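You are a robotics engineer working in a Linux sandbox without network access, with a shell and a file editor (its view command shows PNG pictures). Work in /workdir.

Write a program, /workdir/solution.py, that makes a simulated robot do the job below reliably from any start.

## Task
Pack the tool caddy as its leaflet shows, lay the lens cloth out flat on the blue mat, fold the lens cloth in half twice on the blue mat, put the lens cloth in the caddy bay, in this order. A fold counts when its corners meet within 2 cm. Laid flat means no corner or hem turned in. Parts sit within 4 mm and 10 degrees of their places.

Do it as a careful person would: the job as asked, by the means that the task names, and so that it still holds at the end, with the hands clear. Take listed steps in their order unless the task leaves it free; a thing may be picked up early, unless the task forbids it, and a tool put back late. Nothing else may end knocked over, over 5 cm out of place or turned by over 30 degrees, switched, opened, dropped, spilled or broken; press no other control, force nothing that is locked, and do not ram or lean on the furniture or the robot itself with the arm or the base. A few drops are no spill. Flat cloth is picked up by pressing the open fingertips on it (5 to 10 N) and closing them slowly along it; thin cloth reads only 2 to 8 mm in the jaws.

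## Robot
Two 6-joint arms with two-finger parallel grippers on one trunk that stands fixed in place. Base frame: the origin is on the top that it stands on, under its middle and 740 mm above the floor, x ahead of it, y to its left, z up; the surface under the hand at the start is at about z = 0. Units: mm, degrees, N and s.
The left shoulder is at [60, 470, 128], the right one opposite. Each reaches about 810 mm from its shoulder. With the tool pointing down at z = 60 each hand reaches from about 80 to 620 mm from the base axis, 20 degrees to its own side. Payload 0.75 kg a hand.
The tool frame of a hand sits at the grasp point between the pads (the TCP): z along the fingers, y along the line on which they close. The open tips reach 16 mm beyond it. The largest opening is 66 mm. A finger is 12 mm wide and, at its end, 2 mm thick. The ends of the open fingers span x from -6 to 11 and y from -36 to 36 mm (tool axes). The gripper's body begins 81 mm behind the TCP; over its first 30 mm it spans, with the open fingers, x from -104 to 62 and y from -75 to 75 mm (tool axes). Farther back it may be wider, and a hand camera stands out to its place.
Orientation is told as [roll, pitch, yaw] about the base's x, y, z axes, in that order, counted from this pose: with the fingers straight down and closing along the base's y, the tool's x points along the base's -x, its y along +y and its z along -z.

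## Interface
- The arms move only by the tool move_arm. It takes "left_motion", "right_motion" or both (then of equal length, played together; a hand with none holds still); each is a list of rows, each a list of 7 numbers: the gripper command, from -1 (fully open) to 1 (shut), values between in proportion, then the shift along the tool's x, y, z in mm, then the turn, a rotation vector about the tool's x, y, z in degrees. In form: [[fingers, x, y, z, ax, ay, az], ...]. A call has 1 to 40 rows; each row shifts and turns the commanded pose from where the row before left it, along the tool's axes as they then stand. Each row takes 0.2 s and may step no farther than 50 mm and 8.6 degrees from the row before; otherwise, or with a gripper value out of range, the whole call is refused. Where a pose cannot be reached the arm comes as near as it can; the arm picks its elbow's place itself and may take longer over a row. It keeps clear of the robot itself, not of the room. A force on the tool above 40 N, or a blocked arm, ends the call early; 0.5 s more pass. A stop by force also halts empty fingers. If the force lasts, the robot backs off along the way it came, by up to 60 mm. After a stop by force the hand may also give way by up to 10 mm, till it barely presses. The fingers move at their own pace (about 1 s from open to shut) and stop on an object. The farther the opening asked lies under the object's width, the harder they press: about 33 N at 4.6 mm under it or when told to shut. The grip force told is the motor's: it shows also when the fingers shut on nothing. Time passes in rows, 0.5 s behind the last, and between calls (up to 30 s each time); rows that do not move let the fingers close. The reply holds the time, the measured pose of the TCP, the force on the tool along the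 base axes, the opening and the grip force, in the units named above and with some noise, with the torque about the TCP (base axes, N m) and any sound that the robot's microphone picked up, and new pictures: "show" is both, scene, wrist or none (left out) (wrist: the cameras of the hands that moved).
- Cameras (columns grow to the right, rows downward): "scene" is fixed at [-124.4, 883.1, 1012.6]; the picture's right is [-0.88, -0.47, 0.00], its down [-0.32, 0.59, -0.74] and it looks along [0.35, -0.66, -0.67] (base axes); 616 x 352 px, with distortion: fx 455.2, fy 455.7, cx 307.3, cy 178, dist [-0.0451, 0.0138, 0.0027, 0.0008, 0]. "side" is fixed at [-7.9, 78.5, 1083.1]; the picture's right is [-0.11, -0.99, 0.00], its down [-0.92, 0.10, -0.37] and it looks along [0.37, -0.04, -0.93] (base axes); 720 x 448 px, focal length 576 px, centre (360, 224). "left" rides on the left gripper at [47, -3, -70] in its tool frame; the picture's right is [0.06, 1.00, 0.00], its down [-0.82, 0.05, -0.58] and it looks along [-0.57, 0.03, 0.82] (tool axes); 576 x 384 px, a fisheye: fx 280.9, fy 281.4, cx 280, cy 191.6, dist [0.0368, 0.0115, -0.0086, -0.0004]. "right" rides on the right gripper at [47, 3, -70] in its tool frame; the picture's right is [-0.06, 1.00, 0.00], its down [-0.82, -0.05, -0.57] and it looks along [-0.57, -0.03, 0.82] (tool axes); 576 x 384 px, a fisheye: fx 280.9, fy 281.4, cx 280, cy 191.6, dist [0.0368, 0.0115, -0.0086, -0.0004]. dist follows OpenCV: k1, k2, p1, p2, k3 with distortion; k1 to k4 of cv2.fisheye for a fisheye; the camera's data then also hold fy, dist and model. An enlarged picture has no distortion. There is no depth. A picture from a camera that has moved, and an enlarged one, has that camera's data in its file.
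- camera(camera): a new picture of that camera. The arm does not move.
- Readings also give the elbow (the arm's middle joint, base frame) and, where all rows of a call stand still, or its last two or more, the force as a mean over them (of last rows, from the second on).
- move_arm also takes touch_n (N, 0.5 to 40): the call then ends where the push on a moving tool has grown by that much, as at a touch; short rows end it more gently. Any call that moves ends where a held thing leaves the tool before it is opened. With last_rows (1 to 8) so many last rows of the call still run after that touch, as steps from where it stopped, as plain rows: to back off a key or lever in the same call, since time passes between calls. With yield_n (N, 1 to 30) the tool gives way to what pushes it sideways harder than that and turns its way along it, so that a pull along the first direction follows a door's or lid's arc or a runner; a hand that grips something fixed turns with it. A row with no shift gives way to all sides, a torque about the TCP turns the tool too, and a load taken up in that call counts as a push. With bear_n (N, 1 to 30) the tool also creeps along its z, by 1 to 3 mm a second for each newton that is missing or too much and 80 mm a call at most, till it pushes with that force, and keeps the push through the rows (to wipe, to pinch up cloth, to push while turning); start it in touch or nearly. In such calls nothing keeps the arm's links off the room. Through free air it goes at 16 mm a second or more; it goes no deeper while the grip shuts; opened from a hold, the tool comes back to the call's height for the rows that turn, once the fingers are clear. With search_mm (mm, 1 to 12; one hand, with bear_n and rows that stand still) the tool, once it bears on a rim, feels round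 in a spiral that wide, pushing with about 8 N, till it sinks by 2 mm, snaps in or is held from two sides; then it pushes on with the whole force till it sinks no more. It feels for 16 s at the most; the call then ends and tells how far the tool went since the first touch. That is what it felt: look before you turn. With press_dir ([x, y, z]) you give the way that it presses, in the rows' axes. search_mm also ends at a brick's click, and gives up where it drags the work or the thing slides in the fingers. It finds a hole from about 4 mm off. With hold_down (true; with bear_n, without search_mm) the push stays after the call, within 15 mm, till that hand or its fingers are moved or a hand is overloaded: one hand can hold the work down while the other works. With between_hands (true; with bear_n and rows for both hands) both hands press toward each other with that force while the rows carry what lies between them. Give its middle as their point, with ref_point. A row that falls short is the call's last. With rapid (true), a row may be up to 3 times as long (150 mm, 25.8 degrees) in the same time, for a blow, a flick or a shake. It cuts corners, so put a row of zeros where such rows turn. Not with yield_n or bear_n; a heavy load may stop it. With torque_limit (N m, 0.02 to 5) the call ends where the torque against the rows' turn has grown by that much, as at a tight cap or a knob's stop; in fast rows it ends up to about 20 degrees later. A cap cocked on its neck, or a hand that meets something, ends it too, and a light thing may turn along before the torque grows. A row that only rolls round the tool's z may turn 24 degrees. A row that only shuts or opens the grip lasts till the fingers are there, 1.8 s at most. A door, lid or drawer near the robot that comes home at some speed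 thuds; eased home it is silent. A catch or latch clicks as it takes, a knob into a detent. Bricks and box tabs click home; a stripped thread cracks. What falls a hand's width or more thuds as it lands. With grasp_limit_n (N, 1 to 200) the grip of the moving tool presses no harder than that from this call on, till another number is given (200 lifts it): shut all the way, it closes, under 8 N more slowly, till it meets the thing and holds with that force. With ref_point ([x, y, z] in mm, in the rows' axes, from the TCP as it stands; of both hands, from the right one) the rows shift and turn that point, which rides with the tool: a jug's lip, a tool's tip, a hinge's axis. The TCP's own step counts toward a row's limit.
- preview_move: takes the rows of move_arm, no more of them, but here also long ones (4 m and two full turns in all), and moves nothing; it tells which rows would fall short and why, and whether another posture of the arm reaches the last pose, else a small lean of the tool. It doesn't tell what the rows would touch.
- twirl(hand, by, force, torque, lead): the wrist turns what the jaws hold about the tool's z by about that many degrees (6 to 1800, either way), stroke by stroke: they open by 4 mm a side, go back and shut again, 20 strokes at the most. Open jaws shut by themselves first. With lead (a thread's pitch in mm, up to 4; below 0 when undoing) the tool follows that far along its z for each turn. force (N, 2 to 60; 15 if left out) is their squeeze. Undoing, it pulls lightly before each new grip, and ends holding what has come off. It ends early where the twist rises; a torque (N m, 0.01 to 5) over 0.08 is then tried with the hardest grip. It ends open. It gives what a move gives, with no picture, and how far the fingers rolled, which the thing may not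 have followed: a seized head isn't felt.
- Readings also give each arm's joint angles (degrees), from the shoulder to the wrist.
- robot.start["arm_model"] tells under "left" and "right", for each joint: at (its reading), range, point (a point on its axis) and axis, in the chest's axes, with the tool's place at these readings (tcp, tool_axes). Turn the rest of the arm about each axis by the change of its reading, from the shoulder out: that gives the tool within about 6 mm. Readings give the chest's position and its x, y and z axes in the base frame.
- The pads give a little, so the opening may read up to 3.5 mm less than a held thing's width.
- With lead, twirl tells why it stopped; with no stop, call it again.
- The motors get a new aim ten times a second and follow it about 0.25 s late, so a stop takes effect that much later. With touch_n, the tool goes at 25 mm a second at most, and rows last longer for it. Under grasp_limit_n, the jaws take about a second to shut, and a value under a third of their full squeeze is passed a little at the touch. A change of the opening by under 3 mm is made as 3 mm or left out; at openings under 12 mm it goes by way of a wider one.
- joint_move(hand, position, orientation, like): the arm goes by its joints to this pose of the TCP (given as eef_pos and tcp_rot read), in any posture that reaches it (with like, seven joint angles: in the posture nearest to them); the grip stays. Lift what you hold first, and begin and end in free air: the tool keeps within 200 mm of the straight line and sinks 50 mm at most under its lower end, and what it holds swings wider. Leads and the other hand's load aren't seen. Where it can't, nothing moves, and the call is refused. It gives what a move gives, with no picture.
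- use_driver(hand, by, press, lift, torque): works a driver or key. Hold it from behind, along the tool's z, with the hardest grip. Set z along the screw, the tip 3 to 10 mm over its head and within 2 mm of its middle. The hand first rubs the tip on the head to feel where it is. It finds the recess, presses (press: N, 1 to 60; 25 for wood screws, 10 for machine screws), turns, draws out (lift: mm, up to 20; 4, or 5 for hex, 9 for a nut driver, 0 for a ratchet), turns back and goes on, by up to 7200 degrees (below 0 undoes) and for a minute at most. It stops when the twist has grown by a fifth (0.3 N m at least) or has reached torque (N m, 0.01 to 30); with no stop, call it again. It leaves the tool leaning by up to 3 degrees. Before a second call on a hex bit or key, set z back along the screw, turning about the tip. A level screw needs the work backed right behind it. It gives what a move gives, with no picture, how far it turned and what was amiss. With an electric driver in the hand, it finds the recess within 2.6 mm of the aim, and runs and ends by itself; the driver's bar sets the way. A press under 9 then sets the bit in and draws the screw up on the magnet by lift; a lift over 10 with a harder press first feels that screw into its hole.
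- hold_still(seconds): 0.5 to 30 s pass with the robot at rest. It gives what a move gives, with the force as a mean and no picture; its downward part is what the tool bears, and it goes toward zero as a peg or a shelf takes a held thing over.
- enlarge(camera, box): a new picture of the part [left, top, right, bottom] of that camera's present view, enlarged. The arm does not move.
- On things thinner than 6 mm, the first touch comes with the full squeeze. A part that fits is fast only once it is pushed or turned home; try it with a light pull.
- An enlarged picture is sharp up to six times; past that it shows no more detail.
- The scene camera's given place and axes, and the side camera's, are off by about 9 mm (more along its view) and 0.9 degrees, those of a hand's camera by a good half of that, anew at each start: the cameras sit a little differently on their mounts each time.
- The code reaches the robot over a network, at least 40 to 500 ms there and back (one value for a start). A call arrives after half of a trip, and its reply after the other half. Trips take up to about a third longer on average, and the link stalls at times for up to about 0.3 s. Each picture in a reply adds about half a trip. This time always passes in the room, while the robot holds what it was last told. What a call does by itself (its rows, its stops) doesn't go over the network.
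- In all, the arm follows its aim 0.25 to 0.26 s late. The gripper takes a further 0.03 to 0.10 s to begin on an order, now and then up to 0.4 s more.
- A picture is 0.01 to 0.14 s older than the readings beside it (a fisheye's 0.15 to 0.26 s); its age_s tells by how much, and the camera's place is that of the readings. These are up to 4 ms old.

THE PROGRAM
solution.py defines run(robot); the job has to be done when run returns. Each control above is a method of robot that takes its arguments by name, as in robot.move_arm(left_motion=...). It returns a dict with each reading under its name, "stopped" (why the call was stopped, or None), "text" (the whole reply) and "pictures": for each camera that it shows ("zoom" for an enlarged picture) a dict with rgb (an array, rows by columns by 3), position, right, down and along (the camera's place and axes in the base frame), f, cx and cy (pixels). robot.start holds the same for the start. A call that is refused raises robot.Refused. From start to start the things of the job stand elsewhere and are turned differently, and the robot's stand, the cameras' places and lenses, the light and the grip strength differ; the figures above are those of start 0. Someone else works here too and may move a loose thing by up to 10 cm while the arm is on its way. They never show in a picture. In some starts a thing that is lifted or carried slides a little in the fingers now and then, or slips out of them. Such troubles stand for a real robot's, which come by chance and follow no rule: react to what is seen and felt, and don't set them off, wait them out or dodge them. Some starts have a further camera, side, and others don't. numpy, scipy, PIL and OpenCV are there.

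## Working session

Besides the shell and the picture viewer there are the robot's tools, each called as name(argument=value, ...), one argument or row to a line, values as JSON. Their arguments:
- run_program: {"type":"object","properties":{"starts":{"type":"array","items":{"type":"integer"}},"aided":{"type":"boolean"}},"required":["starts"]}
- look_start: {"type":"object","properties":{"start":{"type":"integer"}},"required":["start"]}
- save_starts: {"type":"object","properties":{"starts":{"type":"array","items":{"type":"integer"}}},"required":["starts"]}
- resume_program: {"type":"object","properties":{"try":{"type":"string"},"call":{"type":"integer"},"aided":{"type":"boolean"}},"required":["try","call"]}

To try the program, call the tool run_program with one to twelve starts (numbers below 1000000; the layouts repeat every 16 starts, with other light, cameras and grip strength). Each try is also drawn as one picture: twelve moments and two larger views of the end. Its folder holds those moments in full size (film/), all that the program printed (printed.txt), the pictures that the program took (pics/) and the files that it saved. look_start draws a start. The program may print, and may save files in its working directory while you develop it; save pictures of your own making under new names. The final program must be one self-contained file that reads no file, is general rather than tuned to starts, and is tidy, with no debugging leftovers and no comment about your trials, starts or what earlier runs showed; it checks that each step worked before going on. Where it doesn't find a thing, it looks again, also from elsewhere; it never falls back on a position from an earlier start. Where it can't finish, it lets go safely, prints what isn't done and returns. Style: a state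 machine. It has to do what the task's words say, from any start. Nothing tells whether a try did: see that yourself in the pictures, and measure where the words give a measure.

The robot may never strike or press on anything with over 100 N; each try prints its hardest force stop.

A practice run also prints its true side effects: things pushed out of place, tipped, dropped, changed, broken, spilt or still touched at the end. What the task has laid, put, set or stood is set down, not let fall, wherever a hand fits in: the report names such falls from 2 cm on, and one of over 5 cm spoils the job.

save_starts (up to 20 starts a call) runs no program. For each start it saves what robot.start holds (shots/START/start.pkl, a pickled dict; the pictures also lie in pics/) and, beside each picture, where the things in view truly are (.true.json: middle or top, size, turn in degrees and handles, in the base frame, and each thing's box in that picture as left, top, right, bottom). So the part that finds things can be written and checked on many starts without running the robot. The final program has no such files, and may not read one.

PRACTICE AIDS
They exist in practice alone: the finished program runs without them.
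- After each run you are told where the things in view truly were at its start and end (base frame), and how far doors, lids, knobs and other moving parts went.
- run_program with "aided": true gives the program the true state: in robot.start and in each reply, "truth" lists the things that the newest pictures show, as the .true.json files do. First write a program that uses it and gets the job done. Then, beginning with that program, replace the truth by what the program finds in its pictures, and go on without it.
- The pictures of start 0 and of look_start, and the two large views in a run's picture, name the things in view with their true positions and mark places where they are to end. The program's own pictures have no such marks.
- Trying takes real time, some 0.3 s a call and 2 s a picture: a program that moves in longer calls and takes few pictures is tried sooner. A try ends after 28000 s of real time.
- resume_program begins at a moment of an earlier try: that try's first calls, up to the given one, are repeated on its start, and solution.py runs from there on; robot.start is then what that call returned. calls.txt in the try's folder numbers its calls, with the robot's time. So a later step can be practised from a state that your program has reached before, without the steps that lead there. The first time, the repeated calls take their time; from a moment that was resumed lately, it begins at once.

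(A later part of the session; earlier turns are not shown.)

```bash
cd /workdir; cat src/f_workplace.py src/g_packing.py
```

```text
# ---------------------------------------------------------------- getting ready

# The leaflet's stand and the wall, in the axes of the caddy, which stands in front of them.
WALL = block((382, 500), (-900, 1200), (0, 900), 500)
LEAFLET = Solid(np.vstack([grid((196, 390), (-192, 235), (0,)), grid((348, 390), (-192, 235), (258,))]), 500)
ARM_FOOT = [Solid(np.vstack([ring(radius, 0, 16), ring(radius, height, 16)]), 500)
            for radius, height in ((106, 12), (70, 150))]
CADDY = block(*zip(-CADDY_HALF, CADDY_HALF), (0, RIM_TOP), 500)


class Workplace(Body):
    """The robot at its table: it finds caddy and mat there, and calibrates its arms by them."""

    TRAVEL = 130.0          # the tool passes over everything on the table at this height
    CADDY_VIEWS = ((260, 100, -10, 10), (260, -20, -10, -10), (260, 60, 5, -15), (220, 140, -25, 0),
                   (220, -60, -20, 0), (200, 10, -25, 15))
    MAT_VIEWS = ((380, -40, -20, 0), (330, -100, -15, 10), (330, 20, -15, -10), (300, -60, 0, -15),
                 (300, -140, -25, 0))

    def __init__(self, robot):
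        super().__init__(robot)
        self.locator = Locator(self.calibration)
        self.backdrop, self.right_edge = [], None

    @property
    def caddy(self):
        return self.calibration.place("caddy")

    @property
    def mat(self):
        return self.calibration.place("mat")

    @property
    def furniture(self):
        """The backdrop and the feet of the arms."""
        return self.backdrop + [solid.placed(frame(arm.shoulder * (1, 1, 0)))
                                for arm in (self.left, self.right) for solid in ARM_FOOT]

    def travel(self, arm, pose, look=False, pace=40.0, height=TRAVEL):
        """Swings the hand to a pose, over the things on the table."""
        ends = [raised(end, max(0.0, height - end[2, 3])) for end in (arm.pose, pose)]
        swing = max(arm.routes(*ends, pace),
                    key=lambda route: min(25, *(clearance(apply(tool, HAND_POINTS), self.backdrop) for tool in route)))
        path = arm.line(arm.pose, ends[0], pace / 2) + swing
        return self.follow({arm: path + arm.line(ends[1], pose, pace / 2)}, look)

    def park(self, arm):
        self.travel(arm, hand_pose(arm.shoulder * (1, 0.92, 0) + (240, 0, 210), 0))

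    def view(self, arm, pose):
        self.travel(arm, pose, look=True, height=min(self.TRAVEL, max(pose[2, 3], arm.pose[2, 3])))
        return self.look(arm)

    def views(self, arm, poses):
        """Pictures from those of the poses that the arm reaches."""
        return (self.view(arm, pose) for pose in poses if arm.reaches(pose))

    def calibrate_right(self):
        arm = self.right
        sweep = [gaze((330, y, 20), 400, yaw, -15) for y, yaw in ((-140, 50), (-20, 70), (-330, 15), (-140, 100))]
        if not any(self.locator.find_caddy(picture) for picture in self.views(arm, sweep)):
            raise Failed("the caddy was not found")
        pockets = apply(self.caddy, (-85, 0, 20))
        fits = [self.locator.caddy(picture)
                for picture in self.views(arm, [gaze(pockets, *view) for view in self.CADDY_VIEWS])]
        sweep = [gaze((370, y, 0), 420, yaw, -5) for y, yaw in ((140, 70), (200, 90), (40, 50))]
        if not any(self.locator.find_mat(picture) for picture in self.views(arm, sweep)):
            raise Failed("the mat was not found")
        for picture in self.views(arm, [gaze(self.mat[:3, 3], 330, 50, -10)]):
            self.locator.mat(picture)
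        if sum(map(bool, fits)) < 3 or not self.find_fingers(arm):
            raise Failed("the right arm could not be calibrated")

    def calibrate_left(self):
        poses = [gaze(self.mat[:3, 3], *view) for view in self.MAT_VIEWS]
        fits = [self.locator.mat(picture) for picture in self.views(self.left, poses)]
        if sum(map(bool, fits)) < 3 or not self.find_fingers(self.left):
            raise Failed("the left arm could not be calibrated")

    def find_fingers(self, arm):
        """Looks at the fingers against the mat."""
        bearing = heading(self.mat[:3, 3] - arm.shoulder)
        spot = self.mat[:3, 3] - about_z(bearing) @ (60, 0, 0)
        poses = [gaze(spot, 200, bearing, ahead, slant=34) for ahead in range(0, 31, 5)]
        pose = next(filter(arm.reaches, poses), poses[-1])
        fits = []
        for width in (24, WIDEST):
            arm.set_opening(width)
            self.travel(arm, pose, height=pose[2, 3])
            self.wait(arm, 4, look=True)
            fits.append(self.locator.fingers(self.look(arm)))
        return any(fits)

    def get_ready(self):
        self.park(self.left)
        self.calibrate_right()
        self.backdrop = [solid.placed(self.caddy) for solid in (LEAFLET, WALL)]
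        self.right_edge = self.caddy[1, 3] - 470
        self.park(self.right)
        self.calibrate_left()
        self.park(self.left)


# ---------------------------------------------------------------- packing

# The leaflet's steps 2 to 4, each as (kind of part, pocket).
LEAFLET_STEPS = (
    (("black spool", "black spool"), ("red spool", "red spool"), ("tip cleaner", "tip cleaner"),
     ("solder spool", "solder spool")),
    (("flux bottle", "flux bottle"), ("battery", "right battery"), ("battery", "left battery"),
     ("multimeter", "multimeter")),
    (("tip pack", "tip pack"), ("solder pump", "solder pump")),
)
POCKET_DEPTH = FOAM_TOP - POCKET_FLOOR
PADS = frame((3.4, 0, 8))


@dataclass(eq=False)
class Part:
    shape: Shape
    pocket: str
    pose: np.ndarray = None     # None while it is not known where the part is
    score: float = 0.0
    packed: bool = False

    @property
    def body(self):
        return self.shape.hull.placed(self.pose)

    def seats(self):
        """The poses in the caddy's axes in which the part sits as the leaflet shows."""
        return [upright(*POCKETS[self.pocket].middle, yaw - 90, POCKET_FLOOR)
                for yaw in np.arange(0, 360, self.shape.period or 20)]


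@dataclass
class Grasp:
    in_hand: np.ndarray         # the part's pose in the tool's axes
    width: float
    opening: float = 0.0        # of the fingers as they come down
    seat: np.ndarray = None

    def tool(self, pose):
        return pose @ inverse(self.in_hand)

    @property
    def shortfall(self):
        """How far above the pocket's floor the part still is when the fingertips reach the foam."""
        corners = grid((TIP_FAR[0], TIP_NEAR[0]), (0,), (TIP[2],))
        return max(0.0, POCKET_DEPTH + 0.8 - apply(inverse(self.in_hand), corners)[:, 2].min())

    def play(self, *spread):
        """Covariance in the part's axes, from its freedom between the pads in the tool's axes."""
        moves = np.array([step_between(self.in_hand, PADS @ step(0.01 * axis) @ inverse(PADS) @ self.in_hand) / 0.01
                          for axis in np.diag(spread)])
        return moves.T @ moves


def grasps(shape, lean):
    """The ways of holding a part from above with the fingers leaning so."""
    for yaw in np.arange(0, 360, 90 if shape.period else 15):
        width = shape.size[1 if yaw % 180 == 0 else 0]
        if width < WIDEST - 10:
            point = about_z(yaw) @ (7 * np.sin(np.radians(lean)), 0, shape.grip_height)
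            yield Grasp(inverse(fingers_at(point, yaw, lean)), width)


class Packing:
    """The states that put the parts into their pockets, one after the other, with the right hand."""

    SURVEY = (((150, -250), 70, -25), ((310, -350), 25, -20), ((330, -540), -15, -20), ((520, -540), -10, -10),
              ((660, -470), 0, 0), ((500, -360), 15, -10), ((560, -330), 40, -10), ((620, -600), -30, 0),
              ((640, -420), -40, 5), ((420, -450), -60, -15), ((420, -260), 80, -15), ((230, -330), -20, -20),
              ((90, -200), 110, -20), ((220, -600), -60, -25))
    SURE, LIKELY = 0.75, 0.6

    def __init__(self, place, then):
        self.place, self.arm, self.then = place, place.right, then
        self.parts = [Part(SHAPES[kind], pocket) for parts in LEAFLET_STEPS for kind, pocket in parts]
        self.part = self.grasp = None
        self.bias = np.eye(4)
        self.tries = Counter()

    # ------------------------------------------------------------ what is where

    @property
    def loose(self):
        return [part for part in self.parts if not part.packed]

    @property
    def filled(self):
        return [part.pocket for part in self.parts if part.packed]

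    def bodies(self, but=None):
        return [part.body for part in self.parts if part.pose is not None and part is not but]

    @property
    def fixed(self):
        return self.place.furniture + [CADDY.placed(self.place.caddy)]

    def confirm(self, picture, part):
        """Checks a loose part against a picture, and forgets its place if it is plainly not there."""
        search = Search(picture, part.shape, self.fixed + self.bodies(part))
        if search.marks(part.pose)[1] < 0.75:
            return False
        found = search.fit(part.pose, ON_TABLE, reaches=(8, 5, 3, 2, 2))
        if found.score < self.SURE:
            found = max(found, search.near(part.pose), key=lambda sighting: sighting.score)
        if found.score > self.LIKELY:
            part.pose, part.score = found.pose, max(part.score, found.score)
        elif found.score < 0.35 or part is self.part:
            part.pose, part.score = None, 0.0
        return found.score > self.LIKELY

    def discover(self, picture):
        """Looks in a picture for the parts whose place is not sure."""
        low, high = (-40, self.place.right_edge), (770, self.place.right_edge + 570)
        shapes = dict.fromkeys(part.shape for part in self.loose if part.score < self.SURE)
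        sightings = [(found, shape) for shape in shapes
                     for found in Search(picture, shape, self.fixed).anywhere(low, high)
                     if found.score > self.LIKELY and found.in_view > 0.7]
        for found, shape in sorted(sightings, key=lambda entry: -entry[0].score):
            middle = apply(found.pose, [shape.middle])
            rivals = [part for part in self.loose if part.pose is not None and part.body.distance(middle)[0] < 6]
            part = min((part for part in self.loose if part.shape is shape), key=lambda part: (part not in rivals, part.score))
            if all(other.score < found.score for other in rivals + [part]):
                for other in rivals:
                    other.pose, other.score = None, 0.0
                part.pose, part.score = found.pose, found.score

    def observe(self, picture):
        """Brings the loose parts up to date. Tells whether the one in work was seen in its place."""
        seen = [part for part in self.loose if part.pose is not None and self.confirm(picture, part)]
        self.discover(picture)
        return self.part in seen

    def see_caddy(self, picture, held=()):
        """Fits the caddy, and notes how the tool's pose in the picture differs from the one reckoned."""
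        fit = self.place.locator.caddy(picture, self.filled, self.bodies(self.part) + list(held), least=25)
        self.bias = picture.tool @ inverse(self.arm.pose)
        if fit:
            for part in self.parts:
                if part.packed:
                    part.pose = self.place.caddy @ part.seats()[0]
        return fit

    def see_held(self, picture):
        """Measures how the part sits in the hand. Tells whether it is there."""
        search, grasp = Search(picture, self.part.shape), self.grasp
        expected = picture.tool @ grasp.in_hand
        found = search.fit(expected, grasp.play(1.5, 0.8, 1.0, 0.6, 1.0, 1.2), reaches=(12, 8, 6, 4, 3, 3))
        if found.score < self.SURE:
            slid = search.around(expected, grasp.play(5, 0.8, 6, 1, 10, 1.5), (12, 8, 6, 4, 3, 3))
            found = slid if slid.score > found.score + 0.04 else found
        if found.score > 0.5:
            grasp.in_hand = inverse(picture.tool) @ found.pose
        return self.holds

    @property
    def holds(self):
        return -5 < self.arm.opening - self.grasp.width < 3

    # ------------------------------------------------------------ planning

    def room_for(self, tool, opening, fixed, bodies):
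        return min(hand_gap(raised(tool, height), opening, fixed, bodies) for height in (0, 25))

    def best_opening(self, tool, width, fixed, bodies):
        """Cost and width of the opening that best passes between the part and its neighbours."""
        best = (np.inf, width + 16.0)
        for spare in (8, 6, 4):
            if crowding(spare) < best[0]:
                gap = self.room_for(tool, width + 2 * spare, fixed, bodies)
                best = min(best, (crowding(spare) + crowding(gap), width + 2.0 * spare))
        return best

    def best_seat(self, grasp, twist):
        """Cost and pose of the easiest way to seat the part with a grasp."""
        fixed, bodies = self.place.furniture, self.bodies(self.part)
        best = (np.inf, None)
        for seat in self.part.seats():
            tool = raised(grasp.tool(self.place.caddy @ seat), grasp.shortfall)
            if self.arm.at_ease(tool) and self.arm.reaches(raised(tool, 70)) and abs(self.arm.twist(tool)) < 160:
                gap = self.room_for(tool, grasp.width + 7, fixed, bodies)
                cost = crowding(gap + 2) + 0.01 * abs(self.arm.twist(tool)) + 0.01 * abs(self.arm.twist(tool) - twist)
                best = min(best, (cost, seat), key=lambda entry: entry[0])
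        return best

    def plan(self):
        """The easiest grasp that picks the part up where it is and also seats it."""
        fixed, bodies = self.fixed, self.bodies(self.part)
        best = (np.inf, None)
        for lean in sorted(span(36, 6), key=abs):
            picks = []
            for grasp in grasps(self.part.shape, lean):
                tool = grasp.tool(self.part.pose)
                twist = self.arm.twist(tool)
                cost = abs(lean) / 5 + 0.005 * abs(twist) + 0.02 * min(abs(twist - self.arm.joints[5]), 60)
                if cost < best[0] and self.arm.at_ease(tool) and abs(twist) < 160:
                    tightness, grasp.opening = self.best_opening(tool, grasp.width, fixed, bodies)
                    picks.append((cost + tightness, grasp, twist))
            for cost, grasp, twist in sorted(picks, key=lambda entry: entry[0])[:4]:
                if cost < best[0]:
                    seating, grasp.seat = self.best_seat(grasp, twist)
                    best = min(best, (cost + seating, grasp), key=lambda entry: entry[0])
        return best[1]

    def viewpoint(self):
        """Tool pose a little behind and above the grasp, clear of the part's neighbours."""
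        shape, tool = self.part.shape, self.grasp.tool(self.part.pose)
        tops = [body.corners[:, 2].max() + 12 for body in self.bodies() if body.distance(tool[None, :3, 3])[0] < 80]
        height = max(shape.size[2] + 30, *tops) - shape.grip_height
        poses = (self.arm.eased(moved(tool, height * UP + tool[:3, 0] * (1, 1, 0) * back))
                 for back in (8 + shape.size[0] / 6, 0))
        return max(poses, key=lambda pose: min(10, hand_gap(pose, WIDEST, self.place.furniture)))

    def carrying_path(self, goal):
        """Lowest way on which the held part and the hand clear everything: up, then over to the goal."""
        arm, in_hand, fixed, bodies = self.arm, self.grasp.in_hand, self.fixed, self.bodies(self.part)

        def clear(tool):
            return (clearance(apply(tool @ in_hand, self.part.shape.hull.points), fixed + bodies) > 11
                    and hand_gap(tool, self.grasp.width, fixed, bodies) > 8)

        for height in (45, 62, 75, 105):
            ends = [arm.eased(raised(end, height - (end @ in_hand)[2, 3])) for end in (arm.pose, goal)]
            for close, route in zip(arm.routes(*ends, 12), arm.routes(*ends, 30)):
                if all(map(clear, close)):
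                    return arm.through([raised(arm.pose, 12), ends[0], ends[0]], 15) + route
        return arm.through([raised(arm.pose, 12), ends[0], ends[0]], 15) + route

    def over_pocket(self, height):
        """Tool pose that holds the part in line with its pocket, that high above the floor."""
        return inverse(self.bias) @ self.grasp.tool(raised(self.place.caddy @ self.grasp.seat, height))

    @property
    def offset(self):
        """The held part's place with regard to its seat."""
        return (self.bias @ self.arm.pose @ self.grasp.in_hand - self.place.caddy @ self.grasp.seat)[:3, 3]

    # ------------------------------------------------------------ states

    def survey(self):
        self.attempt("survey", 8, "a part for the caddy cannot be found")
        self.part = None
        self.arm.set_opening(WIDEST)
        for (x, y), yaw, ahead in self.SURVEY:
            self.observe(self.place.view(self.arm, gaze((x, y, 0), 330, yaw, ahead)))
            if all(part.score > self.SURE for part in self.loose):
                break
        return self.choose if all(part.pose is not None for part in self.loose) else self.survey

    def choose(self):
        if not self.loose:
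            return self.then
        if any(part.pose is None for part in self.loose):
            return self.survey
        self.part = self.loose[0]
        self.attempt(self.part.pocket, 8, f"the {self.part.pocket} could not be packed")
        self.grasp = self.plan()
        if self.grasp is None:
            raise Failed(f"there is no way to pick up the {self.part.pocket}")
        return self.approach

    def approach(self):
        """Looks at the part from close above."""
        tool = self.grasp.tool(self.part.pose)
        self.arm.set_opening(max(self.grasp.opening, 50))
        self.place.travel(self.arm, self.viewpoint(), look=True)
        if not self.observe(self.place.look(self.arm)) or any(part.pose is None for part in self.loose):
            return self.choose
        self.grasp = self.plan()
        if self.grasp is None or np.linalg.norm(step_between(tool, self.grasp.tool(self.part.pose))) > 25:
            return self.choose
        return self.take

    def take(self):
        """Brings the fingers down round the part, checks that it is between them, and shuts them."""
        place, arm, part, grasp = self.place, self.arm, self.part, self.grasp
        tool = grasp.tool(part.pose)
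        arm.set_opening(grasp.opening)
        over = arm.eased(raised(tool, part.shape.size[2] - part.shape.grip_height + 12))
        if not place.move(arm, arm.eased(raised(tool, arm.pose[2, 3] - tool[2, 3])), over, over, tool, pace=12, look=True):
            return self.back_off
        found = Search(place.look(arm), part.shape).fit(part.pose, ON_TABLE / 4, reaches=(14, 10, 6, 4, 3, 3))
        if found.score < 0.5:
            return self.back_off
        part.pose = found.pose
        place.settle(arm, grasp.tool(part.pose), across=1.5, along=1.5, angle=2.0, tries=2)
        grasp.in_hand = inverse(arm.pose) @ part.pose
        grasp.in_hand[1, 3] = 0
        place.grip([arm], 0, look=True)
        return self.carry if self.see_held(place.look(arm)) else self.back_off

    def back_off(self):
        """Opens the fingers and lifts them clear."""
        self.place.grip([self.arm], self.grasp.opening, 1)
        self.place.move(self.arm, self.arm.eased(raised(self.arm.pose, 70)), pace=15)
        return self.choose

    def carry(self):
        place, arm = self.place, self.arm
        self.bias = np.eye(4)
        goal = self.over_pocket(0)
        place.follow({arm: self.carrying_path(moved(goal, -20 * goal[:3, 0]))}, look=True)
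        if not self.holds:
            return self.dropped
        picture = place.look(arm)
        self.see_caddy(picture, [self.part.shape.hull.placed(picture.tool @ self.grasp.in_hand)])
        return self.align if self.see_held(picture) else self.dropped

    def dropped(self):
        self.part.pose, self.part.score = None, 0.0
        return self.back_off

    def align(self):
        """Holds the part just over its pocket."""
        place, arm = self.place, self.arm
        hover = POCKET_DEPTH + 4 + (self.grasp.shortfall > 3)
        place.move(arm, self.over_pocket(max(hover, self.offset[2])), self.over_pocket(hover), pace=10, look=True)
        for _ in range(2):
            picture = place.look(arm)
            self.see_caddy(picture, [self.part.shape.hull.placed(picture.tool @ self.grasp.in_hand)])
            if not self.see_held(picture):
                return self.dropped
            far_off = np.hypot(*self.offset[:2]) > 2
            place.settle(arm, self.over_pocket(hover), across=0.45, along=1.5, angle=0.45, tries=4)
            if not far_off:
                break
        return self.insert

    def insert(self):
        """Lowers the part into its pocket; if it meets the foam, it feels for the pocket."""
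        place, arm, grasp = self.place, self.arm, self.grasp
        self.attempt((self.part.pocket, "insert"), 8, f"the {self.part.pocket} does not go into its pocket")
        probe = float(np.clip(8 / arm.stiffness, 3.5, 5.5))
        place.move(arm, self.over_pocket(POCKET_DEPTH - probe), pace=3, free=False)
        if self.offset[2] > POCKET_DEPTH - 2:
            down = (arm.pose[:3, :3].T @ -UP).tolist()
            place.wait(arm, 2, bear_n=4, search_mm=3, press_dir=down)
            arm.lose_aim()
        if not self.holds:
            return self.dropped
        if self.offset[2] > POCKET_DEPTH - 2:
            place.move(arm, raised(arm.pose, 8), pace=4, free=False)
            return self.align
        place.move(arm, raised(arm.pose, grasp.shortfall + 0.5 - self.offset[2]), pace=3, free=False)
        return self.release

    def release(self):
        """Lets the part go, and checks from above that it sits in its place."""
        place, arm, part = self.place, self.arm, self.part
        place.grip([arm], self.grasp.width + 7, 2)
        part.pose = place.caddy @ self.grasp.seat
        clear = raised(arm.pose, part.shape.size[2] - part.shape.grip_height + 15)
        place.move(arm, clear, pace=12, free=False)
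        arm.set_opening(WIDEST)
        back = moved(clear, clear[:3, 0] * (1, 1, 0) * 30)
        place.move(arm, arm.eased(raised(clear, 115 - clear[2, 3])), arm.eased(raised(back, 135 - back[2, 3])), look=True)
        picture = place.look(arm)
        place.calibration.loosen("caddy", (1.0, 1.0, 0.3))
        part.packed = True
        self.see_caddy(picture, [part.body])
        seat = place.caddy @ self.grasp.seat
        found = Search(picture, part.shape, self.bodies(part)).around(seat, np.diag([1.5, 1.5, 3, 3, 3, 2]) ** 2)
        self.last = found
        return self.choose

    def attempt(self, what, most, complaint):
        self.tries[what] += 1
        if self.tries[what] > most:
            raise Failed(complaint)


def crowding(gap):
    """Cost of passing something that closely."""
    return np.inf if gap < 0.5 else 0.3 * max(0.0, 8 - gap) ** 2
```

```bash
cd /workdir; cat dev/log.py dev/packlog.py dev/p1.py build.py; cat runs/018_start2/say.txt | cut -c1-220 | head -120
```

```text
import pickle, time, base64, traceback
LOG={}
def say(*a):
    if 'f' not in LOG: LOG['f']=open('say.txt','w')
    print('[%d]'%len(LOG['robot'].calls),*a,file=LOG['f'],flush=True)
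class Logged:
    def __init__(self, robot):
        self._robot=robot; self.start=robot.start; self.Refused=robot.Refused; self.calls=[]; self.notes=[]
    def __getattr__(self, name):
        def call(**kw):
            r=getattr(self._robot,name)(**kw)
            slim=dict(r); slim['pictures']={k:{**v,'rgb':int(v['rgb'].sum())} for k,v in r.get('pictures',{}).items()}
            self.calls.append((name,kw,slim))
            if r.get('stopped') or 'out of reach' in r['text']: say('  call',name,'stopped:',(r['stopped'] or 'OUT OF REACH')[:90])
            return r
        return call
    def note(self,*a): self.notes.append((len(self.calls),)+a)
    def save(self):
        pickle.dump((dict(self.start),self.calls,self.notes),open('log.pkl','wb'))
def snapshot(body):
    return dict(room=(body.right_edge,), cal=body.calibration.__dict__, arms={a.side:(a.aim,a.grip,a.friction.__dict__) for a in (body.left,body.right)})
def restore(robot,snap):
    body=Workplace.__new__(Workplace); body.robot=robot; body.reply=robot.start
    body.calibration=Calibration.__new__(Calibration); body.calibration.__dict__.update(snap['cal'])
    body.left,body.right=(Arm(robot,body.calibration,s) for s in ('left','right'))
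    for a in (body.left,body.right):
        a.aim,a.grip,f=snap['arms'][a.side]; a.friction.__dict__.update(f); a.lost=False
    body.locator=Locator(body.calibration)
    body.backdrop=[s.placed(body.caddy) for s in (LEAFLET,WALL)]; body.right_edge=body.caddy[1,3]-470
    return body
def snap(body,tag=''):
    body.robot.note('snap',pickle.dumps(snapshot(body))); pass
def begin(robot):
    if 'SNAP' in globals(): return restore(robot,pickle.loads(base64.b64decode(SNAP)))
    w=Workplace(robot); w.get_ready(); snap(w); return w
def shot(w,box=None,cam='side'):
    r=w.robot.enlarge(camera=cam,box=box) if box else w.robot.camera(camera=cam)
    c=truth(r,'lens cloth')
    if c: print(' [%d]'%len(w.robot.calls),' '.join('%d,%d,%d'%tuple(p) for p in c[0]['own_corners']),c[0]['lies_open'],int(c[0]['top_z']))
    return c[0] if c else None
def truth(reply,name):
    return [t for t in (reply.get('truth') or []) if t['name']==name]
def run(robot):
    np.set_printoptions(suppress=True,precision=2,linewidth=200)
    robot=LOG['robot']=Logged(robot)
    try: trial(robot)
    except Exception: say(traceback.format_exc()); print(traceback.format_exc()[-300:])
    finally: robot.save()
def spy(cls,name,show):
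    f=getattr(cls,name)
    def g(self,*a,**k):
        r=f(self,*a,**k); show(self,r,*a); return r
    setattr(cls,name,g)
FITS=[]
spy(Search,'fit',lambda s,r,*a:FITS.append(r))
def held_line(p,r,picture):
    g=p.grasp; say('    held',np.round([f.score for f in FITS],2),'in_hand',(inverse(PADS)@g.in_hand)[:3,3].round(1),g.in_hand[:3,2].round(3),'open',p.arm.opening,'off',p.offset.round(1)); FITS.clear()
    LOG['robot'].note('held',p.part.pocket,picture.tool,picture.camera,g.in_hand.copy())
spy(Packing,'see_held',held_line)
spy(Packing,'see_caddy',lambda p,r,*a:(FITS.clear(),say('    caddy',r and (r.matches,round(r.share,2),r.change.round(1)),'bias',((p.bias@p.arm.pose)-p.arm.pose)[:3,3].round(1))))
spy(Packing,'observe',lambda p,r,*a:(FITS.clear(),say('    seen',r,' '.join('%.2f'%q.score for q in p.loose))))
spy(Body,'settle',lambda b,r,arm,pose:say('    settle',r,(arm.pose-pose)[:3,3].round(1),step_between(arm.pose,pose)[3:].round(1)))
def pack(w):
    p=Packing(w,None); state=p.survey
    while state:
        name=state.__name__; t0=time.process_time()
        try: state=state()
        except Failed as e: say('FAILED',e); print('FAILED',e); break
        g=p.grasp; extra=''
        if name in('choose','approach') and g and p.part and p.part.pose is not None:
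            T=g.tool(p.part.pose); extra=f'at {p.part.pose[:3,3].round(1)} yaw {yaw_of(T@frame(rotation=POINTING_DOWN)):.0f} lean {180-tilt_of(T):.0f} open {g.opening:.0f} seat twist {p.arm.twist(g.tool(w.caddy@g.seat)):.0f}'
        if name in('align','insert'): extra=f'off {p.offset.round(1)} F {p.arm.force}'
        if name=='release': extra=f'score {p.last.score:.2f} {step_between(w.caddy@g.seat,p.last.pose).round(1)}'; snap(w)
        say(name,p.part and p.part.pocket,extra,'t=%d cpu=%.1f'%(w.reply['time_s'],time.process_time()-t0)); w.robot.note('state',name,p.part and p.part.pocket)
    print({k if isinstance(k,str) else k[0]+'*':v for k,v in p.tries.items() if v>1},int(w.reply['time_s']))
    return p
def trial(robot):
    w=begin(robot); pack(w); w.park(w.right); snap(w)
import sys,glob,pickle,base64
s=''.join(open(f).read() for f in sorted(glob.glob('/workdir/src/*.py')))
open('/workdir/lib.py','w').write(s)
for f in sys.argv[1:]:
    if '@' in f:   # run@call : embed the snapshot taken at that call
        run,call=f.split('@'); notes=pickle.load(open(f'/workdir/runs/{run}/log.pkl','rb'))[2]
        blob=[n[2] for n in notes if n[1]=='snap' and n[0]==int(call)][-1]
        s+='\n\nSNAP=%r\n'%base64.b64encode(blob)
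    else: s+='\n\n'+open(f).read()
open('/workdir/solution.py','w').write(s)
compile(s,'solution.py','exec')
[28]     seen False 0.00 0.91 0.94 0.00 0.00 0.92 0.00 0.00 0.00 0.00
[29]     seen False 0.00 0.91 0.94 0.00 0.80 0.92 0.67 0.87 0.00 0.00
[30]     seen False 0.85 0.93 0.94 0.83 0.80 0.97 0.67 0.87 0.93 0.00
[31]     seen False 0.90 0.97 0.94 0.87 0.80 0.97 0.67 0.96 0.95 0.86
[32]     seen False 0.92 0.97 0.94 0.91 0.82 0.97 0.94 0.96 0.95 0.91
[32] survey None  t=132 cpu=6.3
[32] choose black spool at [ 502.4 -563.3   -1. ] yaw -15 lean 0 open 48 seat twist 1 t=132 cpu=0.2
[33]     seen True 0.92 0.97 0.94 0.91 0.82 0.97 0.94 0.96 0.95 0.91
[33] approach black spool at [ 502.6 -562.4   -0.5] yaw -15 lean 0 open 48 seat twist 1 t=136 cpu=0.3
[35]     settle True [1.3 0.2 1.2] [-0.   0.2  0.1]
[36]     held [0.9  0.96] in_hand [ 1.6 -0.  24.9] [-0.  0. -1.] open 30.4 off [ 136.  -293.7  -12.6]
[36] take black spool  t=143 cpu=0.1
[37]     caddy (253, 0.99, array([ 0.1,  0.2,  0.1,  0. , -0. ,  0.1])) bias [-0.1 -0.1 -0. ]
[37]     held [0.29 0.48 0.32] in_hand [ 1.6 -0.  24.9] [-0.  0. -1.] open 30.4 off [16.7  9.6 31.5]
[37] carry black spool  t=149 cpu=0.4
[38]     caddy (196, 0.98, array([-0. , -0. ,  0. ,  0. , -0. ,  0.1])) bias [-0.   0.1 -0. ]
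[38]     held [0.36 0.38 0.36] in_hand [ 1.6 -0.  24.9] [-0.  0. -1.] open 30.4 off [ 1.4  1.  16. ]
[39]     settle True [-0.2 -0.2 -0.7] [-0.2 -0.1 -0.1]
[39] align black spool off [-0.2 -0.3 14.9] F [-0.3 -0.6 -0.5] t=153 cpu=0.1
[41] insert black spool off [0.8 0.2 0.7] F [1.1  0.99 2.23] t=157 cpu=0.0
[44]     caddy (316, 0.96, array([ 0.2,  0.1, -0.3, -0. , -0. ,  0. ])) bias [-0.  -0.   0.2]
[44] release black spool score 0.34 [ 2.4  0.5  0.4  0.9 -3.9 -0. ] t=163 cpu=0.2
[44] choose red spool at [ 424.  -463.6   -0.1] yaw -0 lean 0 open 48 seat twist -8 t=163 cpu=0.2
[45]     seen True 0.97 0.94 0.91 0.82 0.97 0.94 0.96 0.95 0.91
[45] approach red spool at [ 424.4 -463.6   -0.2] yaw -0 lean 0 open 48 seat twist -8 t=167 cpu=0.4
[46]     settle True [ 0.6 -0.1 -0.4] [0.1 0.  0.2]
[47]     held [0.96 0.98] in_hand [ 1.  -0.1 23.4] [ 0.  0. -1.] open 30.2 off [  57.8 -243.4  -12.3]
[47] take red spool  t=174 cpu=0.1
[48]     caddy (275, 0.98, array([-0. , -0.2,  0. ,  0. , -0. ,  0. ])) bias [0.  0.1 0. ]
[48]     held [0.83] in_hand [ 0.8 -0.1 23.4] [ 0.01  0.   -1.  ] open 30.2 off [13.1 14.2 49.6]
[48] carry red spool  t=179 cpu=0.4
[49]     caddy (201, 1.0, array([ 0. , -0.1,  0. ,  0. , -0. ,  0. ])) bias [-0.   0.1  0. ]
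[49]     held [0.91] in_hand [ 1.8 -0.  22.6] [-0.  0. -1.] open 30.2 off [ 0.1 -0.2 15.2]
[54]     settle False [ 0.4 -0.2  0.6] [-0.   0.2 -0.1]
[54] align red spool off [ 0.5 -0.1 16.2] F [2.4 2.1 0.3] t=191 cpu=0.1
[56] insert red spool off [-0.9 -1.2  0.3] F [0.72 0.5  3.85] t=195 cpu=0.0
[59]     caddy (322, 0.98, array([ 0. ,  0.1,  0.1,  0. , -0. , -0. ])) bias [ 0. -0. -0.]
[59] release red spool score 0.93 [ 3.1 -0.  -0.4  0.5 -6.8 -0. ] t=201 cpu=0.1
[59] choose tip cleaner at [  71.1 -244.1    0.2] yaw 90 lean 0 open 54 seat twist 7 t=201 cpu=0.2
[60]     seen True 0.94 0.91 0.82 0.97 0.94 0.96 0.95 0.91
[60] approach tip cleaner at [  71.6 -243.9   -0.3] yaw 90 lean 0 open 54 seat twist 7 t=205 cpu=0.2
[61]     settle True [ 1.  -0.8  1.3] [0.  0.3 0.1]
[62]     held [0.85 0.82] in_hand [-0.4  0.3 22.7] [-0.02 -0.   -1.  ] open 36.0 off [-294.6  -72.7  -13.4]
[62] take tip cleaner  t=211 cpu=0.1
[63]     caddy (113, 0.88, array([-0.1, -0.2, -0.2, -0. , -0. ,  0. ])) bias [0.  0.1 0.1]
[63]     held [0.91] in_hand [ 0.2 -0.2 22.4] [-0.03  0.   -1.  ] open 36.0 off [14.4 10.5 32.8]
[63] carry tip cleaner  t=216 cpu=0.2
[64]     caddy (106, 0.93, array([ 0.1,  0. , -0. ,  0. , -0. ,  0. ])) bias [-0. -0.  0.]
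[64]     held [0.92] in_hand [ 0.4 -0.  22. ] [-0.  0. -1.] open 36.0 off [-1.8 -0.1 16.3]
[69]     settle False [-0.1  0.1  0.7] [-0.1  0.1 -0.1]
[69] align tip cleaner off [-0.   0.  16.3] F [1.  1.4 0.4] t=227 cpu=0.1
[71] insert tip cleaner off [-0.9 -1.3 -0.6] F [-1.12 -1.35  2.74] t=231 cpu=0.0
[74]     caddy (186, 0.97, array([ 0.2, -0.2, -0.2, -0. , -0. ,  0. ])) bias [-0.   0.   0.2]
[74] release tip cleaner score 0.81 [-0.2 -1.1 -1.7 -0.4  0.2  0. ] t=237 cpu=0.1
[74] choose solder spool at [ 514.5 -485.4   -0.5] yaw 0 lean 0 open 56 seat twist 2 t=237 cpu=0.2
[75]     seen True 0.91 0.82 0.97 0.94 0.96 0.95 0.91
[75] approach solder spool at [ 513.6 -485.5   -0.2] yaw -0 lean 1 open 56 seat twist 2 t=242 cpu=0.4
[76]     settle True [-0.4 -0.5 -0.2] [ 0.1  0.1 -0.2]
[77]     held [0.9 0.9] in_hand [-0.1 -0.1 22. ] [-0.01  0.   -1.  ] open 38.6 off [ 147.1 -368.2  -12.8]
[77] take solder spool  t=247 cpu=0.1
[78]     caddy (50, 0.78, array([ 0.1,  0.1, -0.1,  0. , -0. , -0. ])) bias [-0.1 -0.   0.1]
[78]     held [0.36 0.25 0.36] in_hand [-0.1 -0.1 22. ] [-0.01  0.   -1.  ] open 38.6 off [11.9 12.2 48.1]
[78] carry solder spool  t=253 cpu=0.6
[79]     caddy (54, 0.77, array([ 0.1, -0.1, -0.1, -0. , -0. ,  0. ])) bias [-0.   0.1  0.1]
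[79]     held [0.62 0.58 0.58] in_hand [ 0.4  0.  21.5] [-0.01 -0.   -1.  ] open 38.6 off [-1.1 -1.4 14.1]
[80]     settle True [ 0.3  0.  -1.2] [-0.1 -0.  -0.1]
[80] align solder spool off [ 0.3 -0.  14.4] F [ 1.3  0.6 -1.2] t=258 cpu=0.2
[82] insert solder spool off [-0.9 -1.6 -0.1] F [0.69 0.94 6.24] t=262 cpu=0.0
[85]     caddy (88, 1.0, array([-0. , -0.5, -0.1, -0. , -0. , -0.1])) bias [0.  0.1 0.1]
[85] release solder spool score 0.77 [ 2.7  0.4 -1.5  0.6 -6.2  0. ] t=268 cpu=0.2
[85] choose flux bottle at [ 458.1 -383.1    0.5] yaw 15 lean 0 open 44 seat twist -2 t=268 cpu=0.2
[86]     seen True 0.93 0.97 0.98 0.96 0.95 0.91
[86] approach flux bottle at [ 457.6 -384.3    1.2] yaw 15 lean 0 open 44 seat twist -2 t=272 cpu=0.4
[87]     settle True [-0.7  1.2  0.5] [-0.  -0.1  0.3]
[88]     held [0.92 0.93] in_hand [ 0.4 -0.2 32.8] [ 0.01  0.01 -1.  ] open 26.1 off [ 159.6 -112.8  -10.4]
[88] take flux bottle  t=278 cpu=0.1
[89]     caddy (224, 0.98, array([-0.1, -0.1, -0. ,  0. , -0. ,  0. ])) bias [0.  0.  0.1]
[89]     held [0.9] in_hand [ 0.6 -0.1 32.6] [ 0.01  0.01 -1.  ] open 26.1 off [13.8 13.2 31.5]
[89] carry flux bottle  t=284 cpu=0.3
[90]     caddy (128, 0.98, array([-0.2,  0.5, -0. ,  0. ,  0. ,  0. ])) bias [ 0.1 -0.2  0. ]
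[90]     held [0.78] in_hand [ 0.6 -0.1 32.6] [ 0.01  0.01 -1.  ] open 26.1 off [ 0.3 -0.6 15.4]
[92]     settle True [0.3 0.2 0.3] [ 0.1 -0.   0.1]
[92] align flux bottle off [ 0.3  0.2 15.9] F [0.7 1.4 0.2] t=290 cpu=0.1
[94] insert flux bottle off [-0.1  0.   1.7] F [0.22 0.2  7.31] t=294 cpu=0.0
[97]     caddy (165, 0.98, array([-0.1,  0.4,  0.1,  0. ,  0. , -0.1])) bias [ 0.  -0.  -0.1]
[97] release flux bottle score 0.91 [ 0.2 -0.3  2.1  0.2 -0.8  0. ] t=300 cpu=0.2
[97] choose right battery at [ 280.2 -461.9   -0. ] yaw 27 lean 0 open 42 seat twist -41 t=300 cpu=0.0
[98]     seen True 0.97 0.98 0.96 0.95 0.91
[98] approach right battery at [ 281.1 -462.2   -0.5] yaw 26 lean 0 open 42 seat twist -41 t=304 cpu=0.1
[99]     settle True [-0.4  0.2  1. ] [0.1 0.3 0.1]
[100]     held [0.99 0.99] in_hand [ 0.5 -0.3 32.1] [-0.01  0.01 -1.  ] open 24.9 off [ -17.1 -230.   -13.2]
[100] take right battery  t=310 cpu=0.1
[101]     caddy (165, 0.99, array([ 0.3,  0.1, -0.2, -0. , -0. ,  0. ])) bias [-0.1 -0.   0.1]
[101]     held [0.92] in_hand [ 0.2 -0.4 32.5] [-0.01  0.01 -1.  ] open 24.9 off [-1.4 20.6 47.7]
[101] carry right battery  t=316 cpu=0.5
[102]     caddy (189, 0.99, array([ 0.1,  0.1,  0.1,  0. , -0. ,  0. ])) bias [-0.1  0.  -0. ]
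[102]     held [0.89] in_hand [ 0.4 -0.5 33.1] [-0.02  0.01 -1.  ] open 24.9 off [-1.2  0.6 16.3]
[103]     settle True [ 0.1  0.  -0.4] [-0.1  0.1 -0.2]
[103] align right battery off [ 0.2  0.1 15.2] F [ 0.5  0.7 -0.7] t=321 cpu=0.1
[105] insert right battery off [0.3 0.1 0.5] F [1.02 0.35 2.02] t=325 cpu=0.0
[108]     caddy (250, 1.0, array([ 0.5,  0.3, -0.2, -0. , -0. ,  0. ])) bias [-0.1 -0.   0.1]
[108] release right battery score 0.77 [ 2.1 -0.8 -1.  -1.4 -2.3  0.6] t=331 cpu=0.2
[108] choose left battery at [ 537.7 -350.4    0.2] yaw 130 lean 0 open 42 seat twist -38 t=331 cpu=0.1
[109]     seen True 0.98 0.96 0.95 0.91
[109] approach left battery at [ 535.8 -350.4   -0.2] yaw 131 lean 0 open 42 seat twist -38 t=336 cpu=0.2
[111]     settle True [-0.1 -0.9  0.1] [-0.  -0.1  0.2]
[112]     held [0.96 0.97] in_hand [-0.4 -0.  31.2] [-0. -0. -1.] open 24.9 off [ 236.8 -150.   -12.7]
[112] take left battery  t=343 cpu=0.1
[113]     caddy (149, 1.0, array([-0.4, -0.1, -0.1, -0. ,  0. , -0. ])) bias [0.1 0.1 0. ]
[113]     held [0.91] in_hand [-0.5 -0.6 31. ] [ 0.    0.01 -1.  ] open 24.9 off [ 1.6 19.7 49.7]
[113] carry left battery  t=350 cpu=0.5
[114]     caddy (144, 1.0, array([-0.1,  0.1,  0.2,  0. ,  0. , -0. ])) bias [ 0.1 -0.1 -0.2]
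[114]     held [0.91] in_hand [-0.5 -0.8 31.4] [-0.    0.01 -1.  ] open 24.9 off [-0.8  0.4 13.9]
[117]     settle True [-0.2 -0.1 -1.4] [ 0.2 -0.1 -0.2]
[117] align left battery off [-0.3 -0.2 14.3] F [ 0.1  0.4 -0.7] t=358 cpu=0.1
[119] insert left battery off [-0.2  0.1 -0.1] F [1.21 0.66 2.23] t=362 cpu=0.0
[122]     caddy (218, 1.0, array([-0.2, -0.6, -0. , -0. ,  0. , -0. ])) bias [ 0.   0.1 -0. ]
[122] release left battery score 0.91 [-0.8  0.7  0.5  1.9  0.8  0.1] t=368 cpu=0.2
[122] choose multimeter at [ 338.1 -389.8    0.4] yaw 4 lean 0 open 66 seat twist -32 t=368 cpu=0.0
[123]     seen True 0.96 0.95 0.91
```

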